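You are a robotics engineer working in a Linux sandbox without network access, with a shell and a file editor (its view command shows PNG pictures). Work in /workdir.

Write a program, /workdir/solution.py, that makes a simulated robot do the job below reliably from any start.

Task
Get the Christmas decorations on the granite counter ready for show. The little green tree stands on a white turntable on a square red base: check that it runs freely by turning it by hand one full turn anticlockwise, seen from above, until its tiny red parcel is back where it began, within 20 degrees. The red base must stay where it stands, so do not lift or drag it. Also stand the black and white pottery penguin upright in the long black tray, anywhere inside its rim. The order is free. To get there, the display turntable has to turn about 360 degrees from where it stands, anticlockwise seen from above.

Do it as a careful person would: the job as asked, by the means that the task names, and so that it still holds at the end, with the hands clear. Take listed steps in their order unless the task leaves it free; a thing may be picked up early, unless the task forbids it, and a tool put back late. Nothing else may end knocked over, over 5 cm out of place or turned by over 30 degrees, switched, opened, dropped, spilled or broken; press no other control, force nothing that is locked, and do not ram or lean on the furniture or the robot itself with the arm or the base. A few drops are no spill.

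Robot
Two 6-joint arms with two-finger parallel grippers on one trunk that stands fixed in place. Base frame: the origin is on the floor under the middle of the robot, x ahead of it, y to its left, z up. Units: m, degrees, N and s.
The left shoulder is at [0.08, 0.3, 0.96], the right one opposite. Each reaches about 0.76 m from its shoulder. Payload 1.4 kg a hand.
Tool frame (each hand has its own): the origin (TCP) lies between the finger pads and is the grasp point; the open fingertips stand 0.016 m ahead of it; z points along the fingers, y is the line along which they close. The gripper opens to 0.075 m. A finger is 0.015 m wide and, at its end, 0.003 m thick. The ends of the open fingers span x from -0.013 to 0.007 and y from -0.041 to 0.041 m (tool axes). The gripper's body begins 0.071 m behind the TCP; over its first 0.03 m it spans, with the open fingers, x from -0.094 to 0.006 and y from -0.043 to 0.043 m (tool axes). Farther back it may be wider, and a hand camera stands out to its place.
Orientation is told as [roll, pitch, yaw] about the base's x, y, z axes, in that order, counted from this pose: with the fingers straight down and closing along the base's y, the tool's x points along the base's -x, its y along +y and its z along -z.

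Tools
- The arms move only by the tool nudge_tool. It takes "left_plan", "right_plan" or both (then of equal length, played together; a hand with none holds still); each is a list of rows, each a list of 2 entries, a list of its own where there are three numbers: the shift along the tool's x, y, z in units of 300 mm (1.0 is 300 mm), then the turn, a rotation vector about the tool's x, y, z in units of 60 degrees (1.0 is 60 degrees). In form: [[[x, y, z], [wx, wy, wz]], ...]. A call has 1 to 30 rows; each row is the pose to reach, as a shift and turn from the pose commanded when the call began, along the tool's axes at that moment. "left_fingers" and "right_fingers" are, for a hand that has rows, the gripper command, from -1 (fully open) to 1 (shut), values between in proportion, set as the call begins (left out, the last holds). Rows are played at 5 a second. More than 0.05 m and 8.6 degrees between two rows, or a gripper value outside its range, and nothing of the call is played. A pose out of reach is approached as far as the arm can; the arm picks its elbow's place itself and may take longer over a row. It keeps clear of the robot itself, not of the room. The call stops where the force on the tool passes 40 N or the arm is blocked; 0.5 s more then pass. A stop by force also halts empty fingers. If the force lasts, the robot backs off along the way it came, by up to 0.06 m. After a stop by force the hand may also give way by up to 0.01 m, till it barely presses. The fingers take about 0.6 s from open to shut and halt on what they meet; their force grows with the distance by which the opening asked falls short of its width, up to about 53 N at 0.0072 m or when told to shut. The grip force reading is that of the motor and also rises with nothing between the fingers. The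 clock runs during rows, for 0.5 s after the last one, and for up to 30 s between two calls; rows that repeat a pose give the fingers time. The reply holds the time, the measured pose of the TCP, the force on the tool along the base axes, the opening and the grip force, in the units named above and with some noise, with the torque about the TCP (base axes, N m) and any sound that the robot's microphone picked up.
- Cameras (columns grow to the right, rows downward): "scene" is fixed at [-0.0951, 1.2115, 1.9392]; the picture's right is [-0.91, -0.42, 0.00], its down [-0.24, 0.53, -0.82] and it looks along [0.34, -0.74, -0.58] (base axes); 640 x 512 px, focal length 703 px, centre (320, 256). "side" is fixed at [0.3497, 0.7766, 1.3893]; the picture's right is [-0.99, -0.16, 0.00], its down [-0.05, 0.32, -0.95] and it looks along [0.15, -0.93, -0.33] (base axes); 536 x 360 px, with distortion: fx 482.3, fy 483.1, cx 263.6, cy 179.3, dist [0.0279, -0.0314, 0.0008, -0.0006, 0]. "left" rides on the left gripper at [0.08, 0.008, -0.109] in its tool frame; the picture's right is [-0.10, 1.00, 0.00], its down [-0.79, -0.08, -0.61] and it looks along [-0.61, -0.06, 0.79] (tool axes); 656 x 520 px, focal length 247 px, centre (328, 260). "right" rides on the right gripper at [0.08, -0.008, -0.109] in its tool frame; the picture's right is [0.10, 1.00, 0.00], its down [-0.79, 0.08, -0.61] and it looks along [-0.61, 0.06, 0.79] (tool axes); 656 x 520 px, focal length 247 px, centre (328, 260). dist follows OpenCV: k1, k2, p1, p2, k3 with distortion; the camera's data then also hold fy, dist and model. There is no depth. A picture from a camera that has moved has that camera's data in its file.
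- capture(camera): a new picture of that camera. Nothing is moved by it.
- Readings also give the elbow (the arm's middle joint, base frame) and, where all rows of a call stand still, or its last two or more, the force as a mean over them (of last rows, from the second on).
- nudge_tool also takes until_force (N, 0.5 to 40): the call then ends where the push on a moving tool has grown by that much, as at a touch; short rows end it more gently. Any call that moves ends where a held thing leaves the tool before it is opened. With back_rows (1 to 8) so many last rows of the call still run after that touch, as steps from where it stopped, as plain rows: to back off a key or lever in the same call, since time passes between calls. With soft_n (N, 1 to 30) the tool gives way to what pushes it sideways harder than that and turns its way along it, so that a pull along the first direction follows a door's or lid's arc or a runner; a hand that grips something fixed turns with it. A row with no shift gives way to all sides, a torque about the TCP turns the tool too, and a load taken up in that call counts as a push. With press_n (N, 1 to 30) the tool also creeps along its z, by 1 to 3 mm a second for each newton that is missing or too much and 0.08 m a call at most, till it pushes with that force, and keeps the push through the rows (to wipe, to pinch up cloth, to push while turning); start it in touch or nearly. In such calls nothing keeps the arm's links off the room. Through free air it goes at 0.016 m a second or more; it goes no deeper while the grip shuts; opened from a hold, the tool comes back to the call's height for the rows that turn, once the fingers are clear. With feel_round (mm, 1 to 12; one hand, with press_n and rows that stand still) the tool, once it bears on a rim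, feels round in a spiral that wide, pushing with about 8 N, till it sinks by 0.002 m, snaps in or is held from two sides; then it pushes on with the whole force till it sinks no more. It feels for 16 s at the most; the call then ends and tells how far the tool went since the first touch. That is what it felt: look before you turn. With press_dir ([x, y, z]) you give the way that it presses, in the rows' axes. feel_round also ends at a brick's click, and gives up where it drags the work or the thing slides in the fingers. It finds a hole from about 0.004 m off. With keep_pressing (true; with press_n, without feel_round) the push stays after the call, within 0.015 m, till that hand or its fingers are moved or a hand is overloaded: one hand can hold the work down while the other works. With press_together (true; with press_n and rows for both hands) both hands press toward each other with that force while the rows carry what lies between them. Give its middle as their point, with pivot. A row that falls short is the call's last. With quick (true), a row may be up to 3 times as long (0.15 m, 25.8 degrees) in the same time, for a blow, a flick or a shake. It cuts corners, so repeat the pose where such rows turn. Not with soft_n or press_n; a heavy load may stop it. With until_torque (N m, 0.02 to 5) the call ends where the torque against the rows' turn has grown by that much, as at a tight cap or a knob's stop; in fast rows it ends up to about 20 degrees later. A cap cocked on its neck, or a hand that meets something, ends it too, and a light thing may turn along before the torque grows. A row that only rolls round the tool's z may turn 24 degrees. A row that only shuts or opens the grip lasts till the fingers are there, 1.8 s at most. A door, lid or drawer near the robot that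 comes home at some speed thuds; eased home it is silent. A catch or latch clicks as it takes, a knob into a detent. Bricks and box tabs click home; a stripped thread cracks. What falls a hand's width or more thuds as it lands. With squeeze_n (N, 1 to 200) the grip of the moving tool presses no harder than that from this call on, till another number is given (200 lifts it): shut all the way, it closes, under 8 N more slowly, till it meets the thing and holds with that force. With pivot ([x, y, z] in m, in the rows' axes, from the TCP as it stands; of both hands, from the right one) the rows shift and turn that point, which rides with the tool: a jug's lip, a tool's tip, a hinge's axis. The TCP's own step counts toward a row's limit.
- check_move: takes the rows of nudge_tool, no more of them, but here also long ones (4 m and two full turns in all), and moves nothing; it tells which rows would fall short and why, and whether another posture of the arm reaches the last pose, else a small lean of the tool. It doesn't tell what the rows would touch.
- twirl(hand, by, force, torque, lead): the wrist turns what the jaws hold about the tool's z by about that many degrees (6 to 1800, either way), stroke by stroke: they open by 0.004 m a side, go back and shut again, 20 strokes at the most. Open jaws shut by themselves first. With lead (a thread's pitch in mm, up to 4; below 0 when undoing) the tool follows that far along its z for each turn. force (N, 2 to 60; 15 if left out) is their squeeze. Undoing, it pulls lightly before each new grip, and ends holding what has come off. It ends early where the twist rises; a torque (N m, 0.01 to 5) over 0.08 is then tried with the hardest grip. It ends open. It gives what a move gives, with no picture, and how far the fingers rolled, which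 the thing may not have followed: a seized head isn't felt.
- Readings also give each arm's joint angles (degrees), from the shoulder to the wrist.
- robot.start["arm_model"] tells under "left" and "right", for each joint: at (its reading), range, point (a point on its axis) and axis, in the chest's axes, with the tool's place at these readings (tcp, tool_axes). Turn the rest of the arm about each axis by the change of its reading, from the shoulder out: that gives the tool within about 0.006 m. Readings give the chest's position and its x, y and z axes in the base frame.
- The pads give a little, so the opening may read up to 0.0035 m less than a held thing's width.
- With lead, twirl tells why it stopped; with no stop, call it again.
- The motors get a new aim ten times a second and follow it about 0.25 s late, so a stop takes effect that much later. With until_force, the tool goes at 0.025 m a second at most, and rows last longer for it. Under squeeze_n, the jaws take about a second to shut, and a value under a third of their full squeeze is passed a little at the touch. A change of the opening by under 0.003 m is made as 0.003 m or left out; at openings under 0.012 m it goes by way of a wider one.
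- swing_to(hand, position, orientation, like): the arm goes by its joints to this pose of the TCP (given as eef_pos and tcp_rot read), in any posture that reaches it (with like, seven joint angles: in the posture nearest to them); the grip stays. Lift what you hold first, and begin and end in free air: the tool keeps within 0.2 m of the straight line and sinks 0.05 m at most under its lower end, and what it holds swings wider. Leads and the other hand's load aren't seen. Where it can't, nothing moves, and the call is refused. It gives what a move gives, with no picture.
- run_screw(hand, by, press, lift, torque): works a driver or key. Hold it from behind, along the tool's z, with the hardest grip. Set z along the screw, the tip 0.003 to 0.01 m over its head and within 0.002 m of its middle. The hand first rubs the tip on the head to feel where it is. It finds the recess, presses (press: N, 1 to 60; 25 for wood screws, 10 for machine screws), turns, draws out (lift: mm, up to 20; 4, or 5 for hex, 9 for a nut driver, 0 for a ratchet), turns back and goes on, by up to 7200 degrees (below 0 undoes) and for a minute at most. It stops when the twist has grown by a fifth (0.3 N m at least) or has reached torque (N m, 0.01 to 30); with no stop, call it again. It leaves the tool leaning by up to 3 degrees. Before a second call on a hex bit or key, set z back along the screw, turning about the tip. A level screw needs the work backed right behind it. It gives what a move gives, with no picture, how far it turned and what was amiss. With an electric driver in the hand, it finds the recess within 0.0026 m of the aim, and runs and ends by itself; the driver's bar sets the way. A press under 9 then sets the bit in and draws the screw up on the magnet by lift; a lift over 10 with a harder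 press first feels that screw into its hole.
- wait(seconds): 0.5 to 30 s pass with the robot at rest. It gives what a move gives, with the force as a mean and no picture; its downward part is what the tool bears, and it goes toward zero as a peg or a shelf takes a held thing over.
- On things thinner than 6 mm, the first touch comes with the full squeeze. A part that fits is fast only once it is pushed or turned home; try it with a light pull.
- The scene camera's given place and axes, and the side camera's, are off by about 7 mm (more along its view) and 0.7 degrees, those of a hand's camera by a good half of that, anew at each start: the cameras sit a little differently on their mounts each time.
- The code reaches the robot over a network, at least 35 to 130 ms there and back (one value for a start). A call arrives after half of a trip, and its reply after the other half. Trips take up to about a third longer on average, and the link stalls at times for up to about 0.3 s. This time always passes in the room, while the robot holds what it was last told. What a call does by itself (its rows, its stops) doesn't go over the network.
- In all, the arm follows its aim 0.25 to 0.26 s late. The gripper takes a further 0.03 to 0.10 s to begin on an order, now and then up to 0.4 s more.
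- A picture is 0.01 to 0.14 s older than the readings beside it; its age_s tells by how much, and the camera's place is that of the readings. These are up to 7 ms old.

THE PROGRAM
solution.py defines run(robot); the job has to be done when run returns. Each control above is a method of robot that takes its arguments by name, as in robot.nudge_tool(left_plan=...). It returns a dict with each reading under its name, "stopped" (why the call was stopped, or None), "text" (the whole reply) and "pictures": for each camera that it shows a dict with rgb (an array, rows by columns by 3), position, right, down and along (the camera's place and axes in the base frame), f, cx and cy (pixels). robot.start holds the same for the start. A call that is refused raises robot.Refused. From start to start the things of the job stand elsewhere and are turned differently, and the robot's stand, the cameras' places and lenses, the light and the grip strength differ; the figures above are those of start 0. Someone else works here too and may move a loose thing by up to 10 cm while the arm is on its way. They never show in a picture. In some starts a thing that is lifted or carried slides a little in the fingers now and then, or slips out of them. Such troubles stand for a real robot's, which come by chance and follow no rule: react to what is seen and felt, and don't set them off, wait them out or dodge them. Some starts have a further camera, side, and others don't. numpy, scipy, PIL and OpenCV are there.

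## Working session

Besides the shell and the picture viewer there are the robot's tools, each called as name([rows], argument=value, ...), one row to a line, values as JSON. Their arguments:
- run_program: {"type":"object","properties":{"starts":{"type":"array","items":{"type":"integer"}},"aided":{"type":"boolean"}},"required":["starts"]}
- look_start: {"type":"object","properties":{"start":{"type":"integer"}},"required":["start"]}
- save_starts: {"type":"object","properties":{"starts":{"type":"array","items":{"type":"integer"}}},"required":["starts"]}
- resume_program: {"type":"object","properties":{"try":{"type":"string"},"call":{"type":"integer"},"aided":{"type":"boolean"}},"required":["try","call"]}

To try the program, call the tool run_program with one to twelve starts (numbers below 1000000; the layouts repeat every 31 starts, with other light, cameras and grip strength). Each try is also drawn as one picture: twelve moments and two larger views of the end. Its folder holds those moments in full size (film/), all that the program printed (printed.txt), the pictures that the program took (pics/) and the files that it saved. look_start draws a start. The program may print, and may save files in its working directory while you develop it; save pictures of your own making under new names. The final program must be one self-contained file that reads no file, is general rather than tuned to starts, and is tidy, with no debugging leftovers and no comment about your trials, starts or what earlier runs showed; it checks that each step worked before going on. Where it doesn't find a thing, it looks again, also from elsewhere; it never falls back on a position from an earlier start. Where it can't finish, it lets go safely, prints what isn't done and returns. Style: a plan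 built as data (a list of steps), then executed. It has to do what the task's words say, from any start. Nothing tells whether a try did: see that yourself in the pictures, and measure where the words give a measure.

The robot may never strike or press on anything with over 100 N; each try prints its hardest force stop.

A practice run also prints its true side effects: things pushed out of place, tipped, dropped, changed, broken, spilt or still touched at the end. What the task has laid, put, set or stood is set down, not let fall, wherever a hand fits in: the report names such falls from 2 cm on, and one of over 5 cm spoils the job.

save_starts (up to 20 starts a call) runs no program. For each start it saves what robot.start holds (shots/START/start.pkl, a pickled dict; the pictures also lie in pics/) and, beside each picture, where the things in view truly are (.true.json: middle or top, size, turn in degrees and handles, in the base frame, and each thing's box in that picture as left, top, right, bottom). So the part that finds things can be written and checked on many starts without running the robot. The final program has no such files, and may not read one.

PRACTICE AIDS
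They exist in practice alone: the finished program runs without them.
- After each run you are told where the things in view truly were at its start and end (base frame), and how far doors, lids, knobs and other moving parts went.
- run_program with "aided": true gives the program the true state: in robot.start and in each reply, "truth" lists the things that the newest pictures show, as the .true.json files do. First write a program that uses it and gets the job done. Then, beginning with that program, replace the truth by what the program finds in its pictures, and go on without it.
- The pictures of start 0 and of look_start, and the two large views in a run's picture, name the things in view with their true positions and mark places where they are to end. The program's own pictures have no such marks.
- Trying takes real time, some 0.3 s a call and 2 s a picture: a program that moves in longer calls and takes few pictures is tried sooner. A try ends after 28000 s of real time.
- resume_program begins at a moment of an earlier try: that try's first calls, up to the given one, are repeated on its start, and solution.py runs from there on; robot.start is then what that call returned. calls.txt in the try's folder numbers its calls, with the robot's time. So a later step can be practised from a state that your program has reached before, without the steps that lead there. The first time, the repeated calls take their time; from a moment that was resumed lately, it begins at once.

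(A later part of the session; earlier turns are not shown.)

```bash
cd /workdir && grep -n -A45 "survey" runs/008_start1/out.txt | cut -c1-215 | head -52
```

```text
55:#48 t=98.4 survey/seek/bring r at [ 0.3108 -0.2107  0.9953] dip 81 az 2 lag [ 0.8 -0.7 -4.7] [0.2 0.7 0.3] F [-1.5, -0.7, -2.2] w 0.0 g 35.2 el 100.5 
56:#49 t=101.1 survey/seek/bring r at [ 0.3798 -0.1705  1.1429] dip 46 az 12 lag [-0.2 -0.5 -7.1] [-0.4  1.4 -0.2] F [0.8, -0.8, -1.5] w 0.0 g 35.5 el 79.4 
57-    find penguin: [ 0.6822 -0.0065  0.9483] tilt 5 q 0.73 l 0.74 head in tool [-171.    92.   291.6] | true [0.648, -0.027, 0.994] -120.0 0
58-    find tray: [ 0.557  -0.0306  0.9539] tilt 5 q 0.86 l 0.62 | true [0.55, -0.045, 0.945] -90.0 0
59-    find tree display: [0.5716 0.2893 0.9803] tilt 6 q 0.94 l 0.98 | true [0.549, 0.269, 0.959] -90.0 0
60-    GRASP right az 6 dip 22 clear 0.221 penguin [ 0.6567 -0.015   0.9541] place [ 0.558  -0.0107  0.9596]
61:#51 t=105.0 survey/bring r at [ 0.405  -0.0695  1.1773] dip 45 az 18 lag [-0.  -0.5  0.5] [ 0.2 -0.4  0.1] F [-3.1, -3.6, -4.4] w 0.0 g 35.7 el 48.1 
62-    find penguin: [ 0.6622 -0.0061  0.9345] tilt 5 q 0.79 l 0.81 head in tool [-83.7 -26.8 286.4] | true [0.648, -0.027, 0.994] -120.0 0
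63-    find tray: [ 0.5385 -0.0149  0.9466] tilt 4 q 0.72 l 0.45 | true [0.55, -0.045, 0.945] -90.0 0
64-    GRASP right az -6 dip 26 clear 0.197 penguin [ 0.6355 -0.0174  0.9521] place [ 0.5394 -0.0055  0.9509]
65-#53 t=109.3 reach_head r at [ 0.5326 -0.0161  1.1246] dip 23 az -5 lag [-1.8 -1.   1. ] [-0.2  0.5  0.1] F [-3.6, -4.1, -2.9] w 0.0536 g 0.0 el 59.1 
66-    find penguin: [ 0.6627 -0.0078  0.9403] tilt 5 q 0.71 l 0.43 head in tool [ 29.4  10.5 146.6] | true [0.648, -0.027, 0.994] -120.0 0
67->>> Reach head: the penguin is no longer where it stood.
68-#55 t=111.1 withdraw/let_go r at [ 0.5343 -0.0148  1.1268] dip 22 az -5 lag [-0.1  0.3  3.2] [ 0.3 -0.2  0.1] F [1.5, 1.9, 2.1] w 0.0655 g 0.1 el 59.1 
69-#56 t=113.2 withdraw/let_go r at [ 0.4623 -0.0073  1.1664] dip 23 az -5 lag [ 1.7  1.3 -7.4] [-0.6  0.6  0.1] F [-3.3, -6.5, -6.9] w 0.0655 g 0.0 el 57.0 
70-#57 t=116.8 withdraw/park_all/park r at [ 0.3117 -0.2111  1.0025] dip 79 az 1 lag [ 1.7 -1.1  2.5] [ 0.1 -0.9  0.5] F [0.5, 1.2, 2.1] w 0.0655 g 0.1 el 99.9 
71:#58 t=118.2 survey/seek/bring r at [ 0.3106 -0.2111  1.0007] dip 79 az 1 lag [ 0.6 -1.1  0.7] [ 0.1 -0.5  0.3] F [0.6, 0.7, 1.0] w 0.0 g 36.8 el 100.3 
72:#59 t=120.9 survey/seek/bring r at [ 0.3792 -0.1693  1.1451] dip 46 az 12 lag [-0.8  0.7 -4.9] [ 0.1  0.9 -0.2] F [0.3, -0.1, -0.4] w 0.0 g 36.2 el 79.6 
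73-    find penguin: [ 0.6787 -0.0061  0.9466] tilt 4 q 0.76 l 0.59 head in tool [-166.    90.5  296.9] | true [0.648, -0.027, 0.994] -120.0 0
74-    find tray: [ 0.556  -0.0304  0.954 ] tilt 5 q 0.88 l 0.61 | true [0.55, -0.045, 0.945] -90.0 0
75-    find tree display: [0.5708 0.2897 0.9799] tilt 6 q 0.93 l 0.91 | true [0.549, 0.269, 0.959] -90.0 0
76-    GRASP right az 6 dip 22 clear 0.222 penguin [ 0.6535 -0.0163  0.9539] place [ 0.5569 -0.0123  0.9595]
77:#61 t=125.4 survey/bring r at [ 0.4041 -0.0692  1.1776] dip 44 az 18 lag [0.1 0.5 0.9] [ 0.3 -0.4 -0.1] F [-2.8, -3.4, -5.5] w 0.0 g 36.4 el 48.3 
78-    find penguin: [ 0.6561 -0.0083  0.9361] tilt 5 q 0.82 l 0.89 head in tool [-82.3 -25.9 283.7] | true [0.648, -0.027, 0.994] -120.0 0
79-    find tray: [ 0.547  -0.0213  0.9437] tilt 5 q 0.77 l 0.53 | true [0.55, -0.045, 0.945] -90.0 0
80-    GRASP right az 6 dip 24 clear 0.213 penguin [ 0.6471 -0.0108  0.9417] place [ 0.5482 -0.0049  0.949 ]
81-#63 t=129.7 reach_head r at [ 0.5528 -0.0317  1.1217] dip 25 az 9 lag [-4.2  0.3  4.2] [0.  0.3 0.7] F [-2.7, -2.0, -1.6] w 0.0536 g 0.0 el 65.1 
82-    find penguin: [ 0.6508 -0.0097  0.9428] tilt 5 q 0.77 l 0.72 head in tool [ 27.6  -5.9 123.9] | true [0.648, -0.027, 0.994] -120.0 0
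83-#65 t=131.5 reach_head r at [ 0.5979 -0.0277  1.0775] dip 25 az 8 lag [-3.  -1.4  0.8] [-0.1  0.3 -0.3] F [-5.8, -4.2, -2.8] w 0.0536 g 0.0 el 62.1 
84-    find penguin: [ 0.6474 -0.0144  0.9426] tilt 5 q 0.66 l 0.27 head in tool [ 8.  -3.6 62. ] | true [0.648, -0.027, 0.994] -120.0 0
85-    BEAK 1 -40
86-#67 t=134.4 reach_head r at [ 0.6465 -0.0174  1.0474] dip 24 az 9 lag [-1.2 -0.2  5.4] [ 0.7 -0.6 -0.2] F [-3.9, -1.2, -1.5] w 0.0655 g 0.0 el 49.2 
87-    find penguin: [ 0.6481 -0.0177  0.9426] tilt 5 q 0.51 l 0.45 head in tool [ 2.9 -9.2  0.1] | true [0.648, -0.027, 0.994] -120.0 0
88-#69 t=135.6 reach_head r at [ 0.6443 -0.0189  1.0317] dip 26 az 8 lag [-0.4  1.4 -4.9] [ 0.1  0.2 -0.1] F [-0.3, 0.5, -1.2] w 0.0655 g 0.1 el 51.3 
89-    find penguin: [ 0.6453 -0.0186  0.9422] tilt 5 q 0.40 l 0.49 head in tool [-12.5  -7.9  -2.3] | true [0.648, -0.027, 0.994] -120.0 0
90-#71 t=137.7 reach_head r at [ 0.6454 -0.0212  1.038 ] dip 25 az 8 lag [-0.7  1.5 -8.4] [-0.2  0.8 -0.2] F [-1.2, 0.5, -1.9] w 0.0655 g 0.0 el 50.3 
91-    find penguin: [ 0.6479 -0.0192  0.9444] tilt 6 q 0.40 l 0.45 head in tool [-4.8 -5.6 -8. ] | true [0.648, -0.027, 0.994] -120.0 0
92-#73 t=138.9 reach_head r at [ 0.6394 -0.0228  1.043 ] dip 25 az 8 lag [ 0.5  0.8 -9. ] [-0.4  1.2 -0.2] F [4.3, 1.7, 0.8] w 0.0655 g 0.1 el 53.2 
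93-    find penguin: [ 0.6487 -0.0168  0.9445] tilt 5 q 0.46 l 0.39 head in tool [-5.  -2.7  3.7] | true [0.648, -0.027, 0.994] -120.0 0
94-#75 t=141.6 grip r at [ 0.6397 -0.0237  1.0445] dip 25 az 8 lag [ 0.8 -0.1 -7.5] [-0.3  0.7 -0.3] F [4.8, 2.7, -0.2] w 0.0413 g 31.1 el 54.1 
95-    find penguin: [ 0.6486 -0.0136  0.9454] tilt 5 q 0.52 l 0.32 head in tool [-5.3  1.1  6.5] | true [0.648, -0.024, 0.995] -120.0 0
96-#77 t=143.6 lift r at [ 0.6393 -0.0257  1.0767] dip 24 az 8 lag [ -4.9  -2.7 -15.7] [-0.9  2.7 -0. ] F [-7.1, -4.9, -5.7] w 0.0413 g 31.2 el 43.0 
97-    find penguin: [ 0.6488 -0.016   0.9783] tilt 5 q 0.53 l 0.32 head in tool [-6.5  0.7  7.5] | true [0.647, -0.027, 1.027] -121.0 1
98-    find penguin: [ 0.6488 -0.0161  0.9783] tilt 4 q 0.55 l 0.32 head in tool [-6.5  0.9  7.5] | true [0.647, -0.027, 1.027] -121.0 1
99-#80 t=146.3 carry/hold_over r at [ 0.544  -0.0185  1.0669] dip 27 az 8 lag [ -3.2  -2.3 -25.9] [-2.6  3.9  0.4] F [4.6, 3.7, -0.2] w 0.0413 g 31.2 el 75.6 
100-    find penguin: [ 0.5503 -0.0108  0.9675] tilt 4 q 0.53 l 0.25 head in tool [-5.4  0.7  6.1] | true [0.55, -0.022, 1.017] -120.0 5
101-#82 t=147.5 carry/hold_over r at [ 0.5437 -0.0185  1.0757] dip 27 az 8 lag [ -3.4  -2.1 -28. ] [-2.7  3.6  0.4] F [-0.7, -1.1, -4.8] w 0.0413 g 31.4 el 73.6 
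102-    find penguin: [ 0.5489 -0.0089  0.9765] tilt 5 q 0.51 l 0.27 head in tool [-6.   0.5  7.2] | true [0.549, -0.021, 1.026] -120.0 4
103-#84 t=149.5 set_down r at [ 0.5425 -0.0177  1.0529] dip 27 az 8 lag [ -3.6  -1.2 -26. ] [-2.4  4.   0.5] F [4.7, 3.6, -1.0] w 0.0413 g 31.4 el 80.1 
104-#85 t=150.5 set_down r at [ 0.5428 -0.0177  1.0497] dip 26 az 8 lag [ -3.3  -1.2 -24.2] [-2.2  3.7  0.5] F [4.6, 4.2, 0.0] w 0.0413 g 31.2 el 81.4 
105-#86 t=151.6 set_down r at [ 0.5445 -0.0163  1.0489] dip 26 az 8 lag [ -1.6   0.2 -20. ] [-1.7  2.9  0.4] F [4.6, 2.1, -1.0] w 0.0413 g 31.1 el 82.2 
106-#87 t=152.6 set_down r at [ 0.5462 -0.0161  1.0485] dip 25 az 9 lag [  0.1   0.4 -15.4] [-1.1  2.1  0.3] F [5.3, 3.9, 0.3] w 0.0413 g 31.0 el 83.3 
```

```bash
cd /workdir && grep -v "find tree" runs/008_start26/out.txt | cut -c1-190 | head -48
```

```text
#1 t=2.0 find_display/seek/bring l at [0.3109 0.2714 0.9974] dip 80 az -2 lag [ 0.9  1.4 -2.6] [-0.3  0.3 -0.3] F [0.2, 1.0, -1.9] w 0.0 g 44.8 el 103.2 
#2 t=4.4 find_display/seek/bring l at [0.3787 0.2406 1.1446] dip 46 az -5 lag [-1.3  0.6 -5.4] [-0.2  1.1  0.1] F [-0.6, -0.2, -2.4] w 0.0 g 44.4 el 83.4 
#4 t=7.5 reach_tree/bring l at [0.5207 0.2552 1.1202] dip 35 az 43 lag [-1.9  0.4  2.5] [-0.4 -0.3 -0.4] F [-4.2, 2.7, -4.1] w 0.075 g 0.0 el 52.2 
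#6 t=9.1 reach_tree l at [0.5624 0.3015 1.0864] dip 36 az 45 lag [-3.7 -0.4  3.4] [ 0.2 -0.6  0.4] F [-0.6, -0.4, 0.2] w 0.075 g 0.1 el 52.3 
#8 t=11.0 reach_tree l at [0.5951 0.3328 1.0548] dip 37 az 45 lag [-3.5 -0.6  3.7] [ 0.3  0.  -0. ] F [-3.9, -0.1, -2.0] w 0.075 g 0.1 el 51.4 
    TURNED 0.0 true 0.0 base [0.6, 0.332, 0.959] 0
#10 t=15.1 turn_round/stroke/swing l at [0.5995 0.3337 1.0556] dip 39 az -30 lag [-0.8 -1.7  3.4] [ 0.2 -0.6  0.2] F [-3.6, -1.1, -1.8] w 0.075 g 0.0 el 53.8 
#12 t=16.2 turn_round/stroke l at [0.603  0.3328 1.0445] dip 38 az -30 lag [ 0.9 -0.4 -7.5] [0.1 1.2 0.2] F [4.5, 0.5, 0.6] w 0.075 g 0.0 el 58.0 
#13 t=20.2 turn_round/stroke l at [0.6061 0.3309 1.0504] dip 37 az -31 lag [ 4.  -2.3 -1.6] [-0.2 -0.5 -0.4] F [3.3, 0.2, 1.2] w 0.0354 g 8.0 el 58.4 
#14 t=24.0 turn_round/stroke/swing l at [0.6002 0.3315 1.0516] dip 37 az 44 lag [-0.4 -1.  -0.5] [-0.3  0.  -0.5] F [-6.0, 2.6, -3.3] w 0.0352 g 6.9 el 49.9 
#15 t=25.5 turn_round/stroke l at [0.6001 0.3316 1.0534] dip 37 az 44 lag [-0.5 -0.9  1.3] [-0.4  0.1 -0.5] F [-4.7, 1.5, -2.8] w 0.075 g 0.0 el 48.9 
    TURNED 73.4 true 74.8 base [0.596, 0.33, 0.959] 0
#17 t=29.5 turn_round/stroke/swing l at [0.5958 0.3304 1.056 ] dip 39 az -30 lag [-0.4 -1.   2.9] [ 0.3 -0.4  0.2] F [-10.5, -3.4, -5.5] w 0.075 g 0.0 el 55.9 
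#19 t=30.6 turn_round/stroke l at [0.5987 0.331  1.0444] dip 38 az -30 lag [ 0.9 -0.3 -7.5] [ 0.1  1.  -0.2] F [4.5, -0.1, 1.5] w 0.075 g 0.0 el 60.9 
#20 t=35.0 turn_round/stroke l at [0.6011 0.3301 1.0513] dip 36 az -30 lag [ 3.3 -1.2 -0.6] [-0.3 -0.6 -0.5] F [0.8, -0.5, -1.6] w 0.0352 g 11.3 el 61.3 
#21 t=38.8 turn_round/stroke/swing l at [0.5959 0.329  1.0521] dip 37 az 44 lag [-0.6  0.5 -0.9] [-0.2 -0.  -0.6] F [-5.3, 1.7, -3.3] w 0.0352 g 11.3 el 52.0 
#22 t=40.4 turn_round/stroke l at [0.5963 0.3288 1.055 ] dip 37 az 44 lag [-0.2  0.3  2. ] [-0.3 -0.2 -0.4] F [-5.3, 1.6, -2.3] w 0.075 g 0.0 el 50.8 
    TURNED 146.0 true 148.6 base [0.592, 0.328, 0.959] 0
#24 t=44.5 turn_round/stroke/swing l at [0.5917 0.3284 1.056 ] dip 39 az -29 lag [-0.9 -1.1  3.1] [ 0.1 -0.3  0.4] F [-5.1, -1.5, -3.2] w 0.075 g 0.0 el 58.5 
#26 t=45.6 turn_round/stroke l at [0.5951 0.3293 1.0435] dip 38 az -30 lag [ 0.9 -0.4 -8.8] [0.1 1.2 0.1] F [6.2, 0.9, 2.1] w 0.075 g 0.1 el 63.0 
#27 t=49.8 turn_round/stroke l at [0.5983 0.3277 1.0502] dip 36 az -30 lag [ 4.1 -2.  -2.1] [-0.4 -0.5 -0.4] F [5.3, 0.8, 1.6] w 0.0352 g 11.3 el 63.3 
#28 t=53.5 turn_round/stroke/swing l at [0.5905 0.3281 1.0521] dip 38 az 45 lag [-2.4  1.5 -0.7] [-0.4  0.5 -0.2] F [6.2, 0.0, 2.8] w 0.0352 g 10.4 el 52.8 
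#29 t=55.5 turn_round/stroke l at [0.5907 0.3281 1.052 ] dip 38 az 45 lag [-2.2  1.5 -0.8] [-0.5  0.6 -0.2] F [-5.6, 1.3, -3.3] w 0.075 g 0.0 el 52.6 
    TURNED 223.3 true 223.9 base [0.586, 0.327, 0.959] 0
#31 t=59.5 turn_round/stroke/swing l at [0.586  0.3271 1.0568] dip 39 az -27 lag [-0.7 -0.7  3.5] [ 0.  -0.3  0.3] F [-5.0, -1.0, -2.8] w 0.075 g 0.2 el 63.1 
#33 t=60.6 turn_round/stroke l at [0.5883 0.3273 1.0455] dip 38 az -27 lag [ 0.4 -0.9 -6.1] [-0.   1.  -0.1] F [9.0, 1.7, 3.1] w 0.075 g 0.1 el 67.8 
#34 t=64.2 turn_round/stroke l at [0.5914 0.3265 1.0507] dip 37 az -27 lag [ 3.5 -1.7 -0.9] [-0.2 -0.4 -0.4] F [2.7, -0.1, 0.1] w 0.0354 g 7.7 el 67.8 
#35 t=67.8 turn_round/stroke/swing l at [0.586  0.3261 1.0522] dip 38 az 44 lag [-1.   1.1 -1. ] [-0.5  0.3 -0.6] F [-7.4, 2.3, -4.7] w 0.0352 g 8.0 el 55.7 
#36 t=69.4 turn_round/stroke l at [0.5859 0.3262 1.0525] dip 38 az 44 lag [-1.1  1.2 -0.7] [-0.4  0.3 -0.5] F [-2.6, 1.8, -1.9] w 0.075 g 0.0 el 55.7 
    TURNED 291.5 true 295.1 base [0.582, 0.325, 0.959] 0
#38 t=73.3 turn_round/stroke/swing l at [0.5821 0.325  1.0559] dip 39 az -27 lag [-0.6 -1.4  2.9] [ 0.2 -0.4  0.1] F [-4.2, -1.4, -2.9] w 0.075 g 0.1 el 64.8 
#40 t=74.6 turn_round/stroke l at [0.5847 0.3254 1.0434] dip 38 az -27 lag [ 0.5 -1.3 -8.5] [-0.   1.1 -0.2] F [10.4, 2.0, 3.6] w 0.075 g 0.1 el 69.9 
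#41 t=78.8 turn_round/stroke l at [0.5874 0.3253 1.0508] dip 36 az -27 lag [ 3.2 -1.4 -1.1] [-0.3 -0.4 -0.3] F [-1.7, -1.8, -0.3] w 0.0354 g 13.7 el 69.8 
#42 t=82.4 turn_round/stroke/swing l at [0.582  0.324  1.0522] dip 37 az 44 lag [-1.1  0.5 -0.7] [-0.4  0.1 -0.6] F [-3.1, 1.7, -2.3] w 0.0352 g 12.8 el 57.7 
#43 t=84.0 turn_round/stroke l at [0.5821 0.3237 1.0522] dip 37 az 44 lag [-1.   0.2 -0.7] [-0.4  0.1 -0.7] F [-3.0, 0.8, -1.9] w 0.075 g 0.1 el 57.7 
    TURNED 367.8 true 367.8 base [0.579, 0.324, 0.959] 0
#45 t=85.5 turn_round/stroke/swing l at [0.5779 0.3225 1.0561] dip 36 az 52 lag [-1.9  1.   3.6] [-0.3 -0.3 -0.7] F [-4.7, 2.0, -1.2] w 0.075 g 0.0 el 48.7 
#47 t=86.6 turn_round/stroke l at [0.578  0.3226 1.0565] dip 36 az 52 lag [-1.1  1.1  2.8] [-0.2 -0.3 -0.3] F [-5.8, 2.7, -3.5] w 0.075 g 0.0 el 47.7 
#48 t=90.6 turn_round/stroke l at [0.5793 0.3214 1.0565] dip 36 az 52 lag [ 0.2 -0.1  2.8] [-0.2 -0.4 -0.1] F [-5.3, 2.1, -0.3] w 0.0354 g 13.4 el 46.7 
#49 t=91.7 turn_round/stroke/swing l at [0.5789 0.3237 1.0552] dip 36 az 46 lag [-0.6  2.   2.7] [ 0.5 -0.3  1. ] F [4.3, -2.0, 3.1] w 0.0354 g 14.0 el 57.7 
#50 t=93.3 turn_round/stroke l at [0.579  0.3227 1.0533] dip 37 az 46 lag [-0.5  1.   0.8] [0.4 0.  0.5] F [4.1, -1.3, 1.6] w 0.075 g 0.0 el 58.0 
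    TURNED 360.9 true 361.3 base [0.578, 0.324, 0.959] 0
>>> The turntable has turned by 361 degrees; its base is 23 mm from where it stood.
#52 t=95.0 withdraw l at [0.579  0.3227 1.0532] dip 37 az 46 lag [-0.5  1.   0.7] [0.4 0.  0.5] F [3.6, -0.6, 1.9] w 0.075 g 0.1 el 58.0 
#53 t=97.2 withdraw l at [0.5359 0.277  1.1177] dip 37 az 45 lag [ 1.7  0.3 -3. ] [-0.   0.5 -0.3] F [-0.6, 0.4, -1.6] w 0.075 g 0.1 el 41.8 
#54 t=100.8 withdraw/park_all/park l at [0.3107 0.2686 1.0035] dip 79 az -0 lag [ 0.7 -1.4  3.5] [-0.  -0.9 -0.2] F [-3.4, -1.4, -0.6] w 0.075 g 0.0 el 102.7 
#55 t=102.6 survey/seek/bring r at [ 0.3119 -0.2078  0.9995] dip 80 az 3 lag [ 1.9  2.2 -0.5] [0.4 0.  0.4] F [1.3, -1.6, 0.2] w 0.0 g 40.5 el 99.8 
#56 t=105.2 survey/seek/bring r at [ 0.3804 -0.1708  1.1455] dip 46 az 12 lag [ 0.4 -0.8 -4.5] [ 0.1  0.9 -0.3] F [-0.3, -0.6, -2.6] w 0.0 g 40.5 el 79.2 
```

```bash
cd /workdir && sed -n 107,122p runs/008_start1/out.txt | cut -c1-215; echo; grep -A22 "BEAK" runs/008_start5/out.txt | cut -c1-215; echo; grep -A20 "BEAK" runs/008_start16/out.txt | cut -c1-215
```

```text
#88 t=153.6 set_down r at [ 0.5461 -0.0165  1.0476] dip 25 az 9 lag [-0.1 -0.4 -0.9] [-0.1  0.1  0. ] F [-0.1, 0.3, -1.4] w 0.0413 g 31.8 el 83.4 
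    find penguin: [1.1618 0.0838 0.992 ] tilt 1 q 0.49 l 0.15 head in tool [-302.3   33.8  546.6] | true [0.553, -0.018, 0.999] -120.0 1
>>> Set down: the penguin doesn't come to rest where it should.
#90 t=156.9 withdraw/lift r at [ 0.5448 -0.0183  1.0736] dip 25 az 8 lag [ -5.8  -2.5 -21.9] [-1.5  3.2  0.6] F [-3.0, -3.2, -4.7] w 0.0413 g 30.8 el 77.2 
    find penguin: NONE | true [0.552, -0.021, 1.024] -120.0 2
>>> Lift: the right arm can't reach where it has to go.
#92 t=159.9 withdraw/let_go r at [ 0.5493 -0.0166  1.0858] dip 23 az 8 lag [-1.3 -0.8 -9.7] [-0.5  1.3  0.3] F [2.1, 1.2, 0.5] w 0.0661 g 0.0 el 76.1 
#93 t=162.0 withdraw/let_go r at [ 0.4808 -0.0263  1.1446] dip 22 az 9 lag [ 3.7  0.2 -0.7] [-0.  -0.1  0.3] F [2.9, 2.0, 1.8] w 0.0661 g 0.1 el 80.0 
#94 t=165.4 withdraw/park_all/park r at [ 0.3112 -0.2115  1.0023] dip 79 az 0 lag [ 1.2 -1.5  2.3] [ 0.  -0.6  0.3] F [-1.9, -1.1, -0.8] w 0.0661 g 0.0 el 99.8 
#95 t=169.1 survey/seek/bring r at [ 0.3112 -0.2114  1.0022] dip 79 az 1 lag [ 1.2 -1.4  2.2] [ 0.1 -0.5  0.1] F [-0.2, 1.2, 1.6] w 0.0 g 5.6 el 99.9 
#96 t=171.7 survey/seek/bring r at [ 0.3802 -0.1719  1.1448] dip 46 az 12 lag [ 0.2 -1.9 -5.2] [ 0.1  1.  -0.1] F [-0.4, -0.9, -2.5] w 0.0 g 5.5 el 79.5 
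    find penguin: NONE | true [0.509, -0.087, 0.975] -47.0 86
    find tray: [ 0.5426 -0.0287  0.957 ] tilt 5 q 0.80 l 0.80 | true [0.546, -0.045, 0.945] -89.0 0
#98 t=175.6 survey/seek/bring r at [ 0.3998 -0.0521  1.1715] dip 44 az 25 lag [-0.2 -2.1  1.5] [ 0.3 -0.5 -0.2] F [-3.5, -4.0, -6.1] w 0.0 g 5.7 el 51.5 
    find penguin: NONE | true [0.509, -0.087, 0.975] -47.0 86
    find tray: [ 0.5353 -0.0182  0.9409] tilt 6 q 0.89 l 0.35 | true [0.546, -0.045, 0.945] -89.0 0

    BEAK 1 -88
#57 t=112.5 reach_head r at [ 0.6806 -0.0025  1.0417] dip 16 az 5 lag [-1.8  1.   6.8] [ 0.7 -0.5 -0.3] F [-9.0, -5.2, -2.3] w 0.0659 g 0.1 el 42.6 
    find penguin: [ 0.6817 -0.0107  0.9351] tilt 0 q 0.45 l 0.69 head in tool [ 4.8 -7.6  1.5] | true [0.683, -0.006, 0.994] -171.0 0
#59 t=113.7 reach_head r at [ 0.6784 -0.0036  1.0212] dip 18 az 5 lag [-1.   1.8 -6.4] [-0.1  0.6  0. ] F [6.7, 4.0, -0.1] w 0.0659 g 0.1 el 46.0 
    find penguin: [ 0.6792 -0.0102  0.9372] tilt 2 q 0.40 l 0.57 head in tool [-17.7  -6.6  -1.5] | true [0.683, -0.006, 0.994] -171.0 0
#61 t=115.1 reach_head r at [ 0.68   -0.0035  1.0369] dip 16 az 5 lag [-0.2  2.  -6. ] [-0.1  0.5  0.2] F [4.0, 3.3, 0.7] w 0.0659 g 0.1 el 43.8 
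    find penguin: [ 0.6825 -0.0105  0.9357] tilt 1 q 0.48 l 0.70 head in tool [-0.4 -6.5  0.4] | true [0.683, -0.006, 0.994] -171.0 0
#63 t=117.2 grip r at [ 0.6801 -0.004   1.0371] dip 16 az 5 lag [-0.1  1.5 -5.8] [-0.2  0.4  0.1] F [2.1, 1.8, -0.6] w 0.0534 g 28.6 el 43.8 
    find penguin: [ 0.6848 -0.0107  0.936 ] tilt 2 q 0.54 l 0.67 head in tool [-0.6 -5.8  0.8] | true [0.683, -0.006, 0.995] -171.0 0
#65 t=119.4 lift r at [ 0.6808 -0.0038  1.0667] dip 16 az 5 lag [ -4.1  -0.2 -19. ] [-0.9  3.   0.1] F [-7.6, -5.1, -3.8] w 0.0534 g 28.8 el 29.2 
    find penguin: [ 0.687  -0.0109  0.9655] tilt 3 q 0.56 l 0.62 head in tool [-0.3 -6.3  0.5] | true [0.683, -0.006, 1.024] -171.0 1
    find penguin: [ 0.6879 -0.0106  0.9644] tilt 5 q 0.52 l 0.39 head in tool [ 1.9 -6.3 -1.8] | true [0.683, -0.006, 1.024] -171.0 1
#68 t=122.5 carry/hold_over r at [ 0.5563 -0.0034  1.0635] dip 22 az 5 lag [ -2.   -1.9 -27.7] [-2.7  3.5  0.5] F [-3.3, -3.7, -5.4] w 0.0534 g 28.2 el 74.8 
    find penguin: [ 0.559  -0.0164  0.964 ] tilt 5 q 0.54 l 0.43 head in tool [-2.9 -4.6  3.3] | true [0.561, -0.009, 1.021] -170.0 3
#70 t=123.7 carry/hold_over r at [ 0.5488 -0.0055  1.0697] dip 21 az 5 lag [ -1.2  -3.2 -27.8] [-3.5  3.6  0.2] F [5.9, 4.3, 0.1] w 0.0534 g 28.4 el 78.2 
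    find penguin: [ 0.5529 -0.0129  0.9696] tilt 2 q 0.53 l 0.50 head in tool [-2.8 -4.7  3.2] | true [0.554, -0.009, 1.027] -171.0 3
#72 t=125.6 set_down r at [ 0.547  -0.0047  1.0433] dip 21 az 6 lag [ -2.4  -4.  -25.3] [-3.3  3.5  0.3] F [4.2, 2.8, -0.3] w 0.0534 g 28.1 el 84.7 
#73 t=126.6 set_down r at [ 0.5476 -0.0042  1.0424] dip 21 az 6 lag [ -1.8  -3.5 -21.2] [-3.   3.1  0.2] F [5.1, 3.5, -0.2] w 0.0534 g 28.8 el 85.3 
#74 t=127.6 set_down r at [ 0.549  -0.0039  1.0421] dip 20 az 6 lag [ -0.4  -3.2 -16.5] [-2.5  2.4  0. ] F [4.6, 2.7, 1.1] w 0.0534 g 28.5 el 86.1 
#75 t=128.6 set_down r at [ 0.5498 -0.0049  1.0412] dip 20 az 6 lag [ 0.8 -1.  -0.9] [-0.1  0.1 -0.1] F [-0.8, -1.3, -0.5] w 0.0534 g 28.1 el 86.1 
    find penguin: [ 0.5514 -0.0103  0.941 ] tilt 2 q 0.50 l 0.51 head in tool [-2.8 -4.6  3.5] | true [0.554, -0.007, 1.0] -171.0 3
#77 t=130.4 let_go r at [ 0.5495 -0.0046  1.0412] dip 20 az 6 lag [ 0.5 -0.7 -0.9] [-0.1  0.1 -0.1] F [-1.4, -1.6, -0.1] w 0.0663 g 0.1 el 86.1 
#78 t=132.4 let_go r at [ 0.478  -0.0105  1.0876] dip 20 az 6 lag [ 3.8  1.  -1.9] [-0.3  0.1  0.1] F [3.7, 1.7, -0.6] w 0.0663 g 0.2 el 92.9 

    BEAK -1 64
#73 t=151.5 reach_head l at [0.6583 0.1801 1.0364] dip 26 az 23 lag [-4.3 -1.   2.3] [0.2 0.1 0.1] F [-5.6, 1.8, -2.1] w 0.0665 g 0.0 el 53.4 
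    find penguin: [0.6631 0.1853 0.9353] tilt 1 q 0.63 l 0.72 head in tool [-3.   4.5  5.3] | true [0.661, 0.182, 0.994] -7.0 0
#75 t=154.0 grip l at [0.6616 0.1791 1.0393] dip 26 az 22 lag [-1.  -2.   5.2] [-0.4 -0.9  0.3] F [-1.0, -0.3, 0.5] w 0.041 g 29.5 el 52.6 
    find penguin: [0.6608 0.1844 0.937 ] tilt 3 q 0.59 l 0.66 head in tool [-1.2  0.1  4.3] | true [0.663, 0.178, 0.996] -13.0 2
#77 t=156.6 lift l at [0.6634 0.1775 1.0787] dip 24 az 22 lag [-2.4 -3.3 -8.4] [-0.2  1.3 -0.7] F [-4.9, 1.5, -1.6] w 0.0213 g 0.1 el 41.6 stopped in row 7 (left hand): the held thing left the tool; the commanded po
>>> Lift: the left arm stopped short: stopped in row 7 (left hand): the held thing left the tool; the commanded pose is now the measured one.
#78 t=158.6 withdraw/lift l at [0.6623 0.1817 1.1305] dip 21 az 21 lag [-1.4  1.7  3.8] [-0.3 -0.4  0. ] F [-3.4, 1.2, -1.5] w 0.0 g 1.3 el 21.1 
>>> Lift: the penguin is not in the fingers.
#79 t=160.3 withdraw/let_go l at [0.6625 0.182  1.131 ] dip 21 az 21 lag [-1.2  2.   4.3] [-0.4 -0.3  0. ] F [-4.0, 1.3, -1.3] w 0.0657 g 0.0 el 19.0 
#80 t=162.3 withdraw/let_go l at [0.599  0.1537 1.1663] dip 22 az 22 lag [ 4.7  1.1 -9.1] [ 0.5  1.  -0.2] F [3.1, -0.2, -0.5] w 0.0657 g 0.1 el 32.8 
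#81 t=165.9 withdraw/park_all/park l at [0.3108 0.2703 1.0045] dip 79 az 1 lag [0.8 0.3 4.5] [ 0.2 -0.7  0.1] F [-1.0, -0.4, -0.2] w 0.0657 g 0.1 el 102.3 
#82 t=166.9 survey/seek/bring r at [ 0.3123 -0.2103  1.0031] dip 79 az -0 lag [ 2.3 -0.3  3.1] [-0.1 -0.8  0.5] F [0.6, 0.0, -0.8] w 0.0 g 44.7 el 99.5 
#83 t=169.4 survey/seek/bring r at [ 0.379  -0.1713  1.1483] dip 46 az 12 lag [-1.  -1.3 -1.7] [-0.2  0.6  0.1] F [0.3, -0.9, -1.2] w 0.0 g 44.5 el 78.9 
    find penguin: NONE | true [0.726, 0.281, 0.963] -27.0 99
    find tray: [ 0.5583 -0.0406  0.9437] tilt 1 q 0.90 l 0.75 | true [0.55, -0.043, 0.945] -90.0 0
#85 t=172.6 survey/seek/bring r at [ 0.3988 -0.0507  1.1752] dip 44 az 25 lag [-1.2 -0.7  5.2] [ 0.3 -1.   0.2] F [-2.5, -4.1, -4.8] w 0.0 g 44.4 el 50.5 
    find penguin: NONE | true [0.726, 0.281, 0.963] -27.0 99
    find tray: [ 0.5596 -0.0355  0.9455] tilt 0 q 0.90 l 0.60 | true [0.55, -0.043, 0.945] -90.0 0
#87 t=176.2 survey/seek/bring r at [ 0.4103 -0.1778  1.1238] dip 45 az 0 lag [0.3 2.2 3.8] [-0.3 -0.4  0.7] F [2.0, 2.7, 1.8] w 0.0 g 44.9 el 82.2 
    find penguin: NONE | true [0.726, 0.281, 0.963] -27.0 99
```

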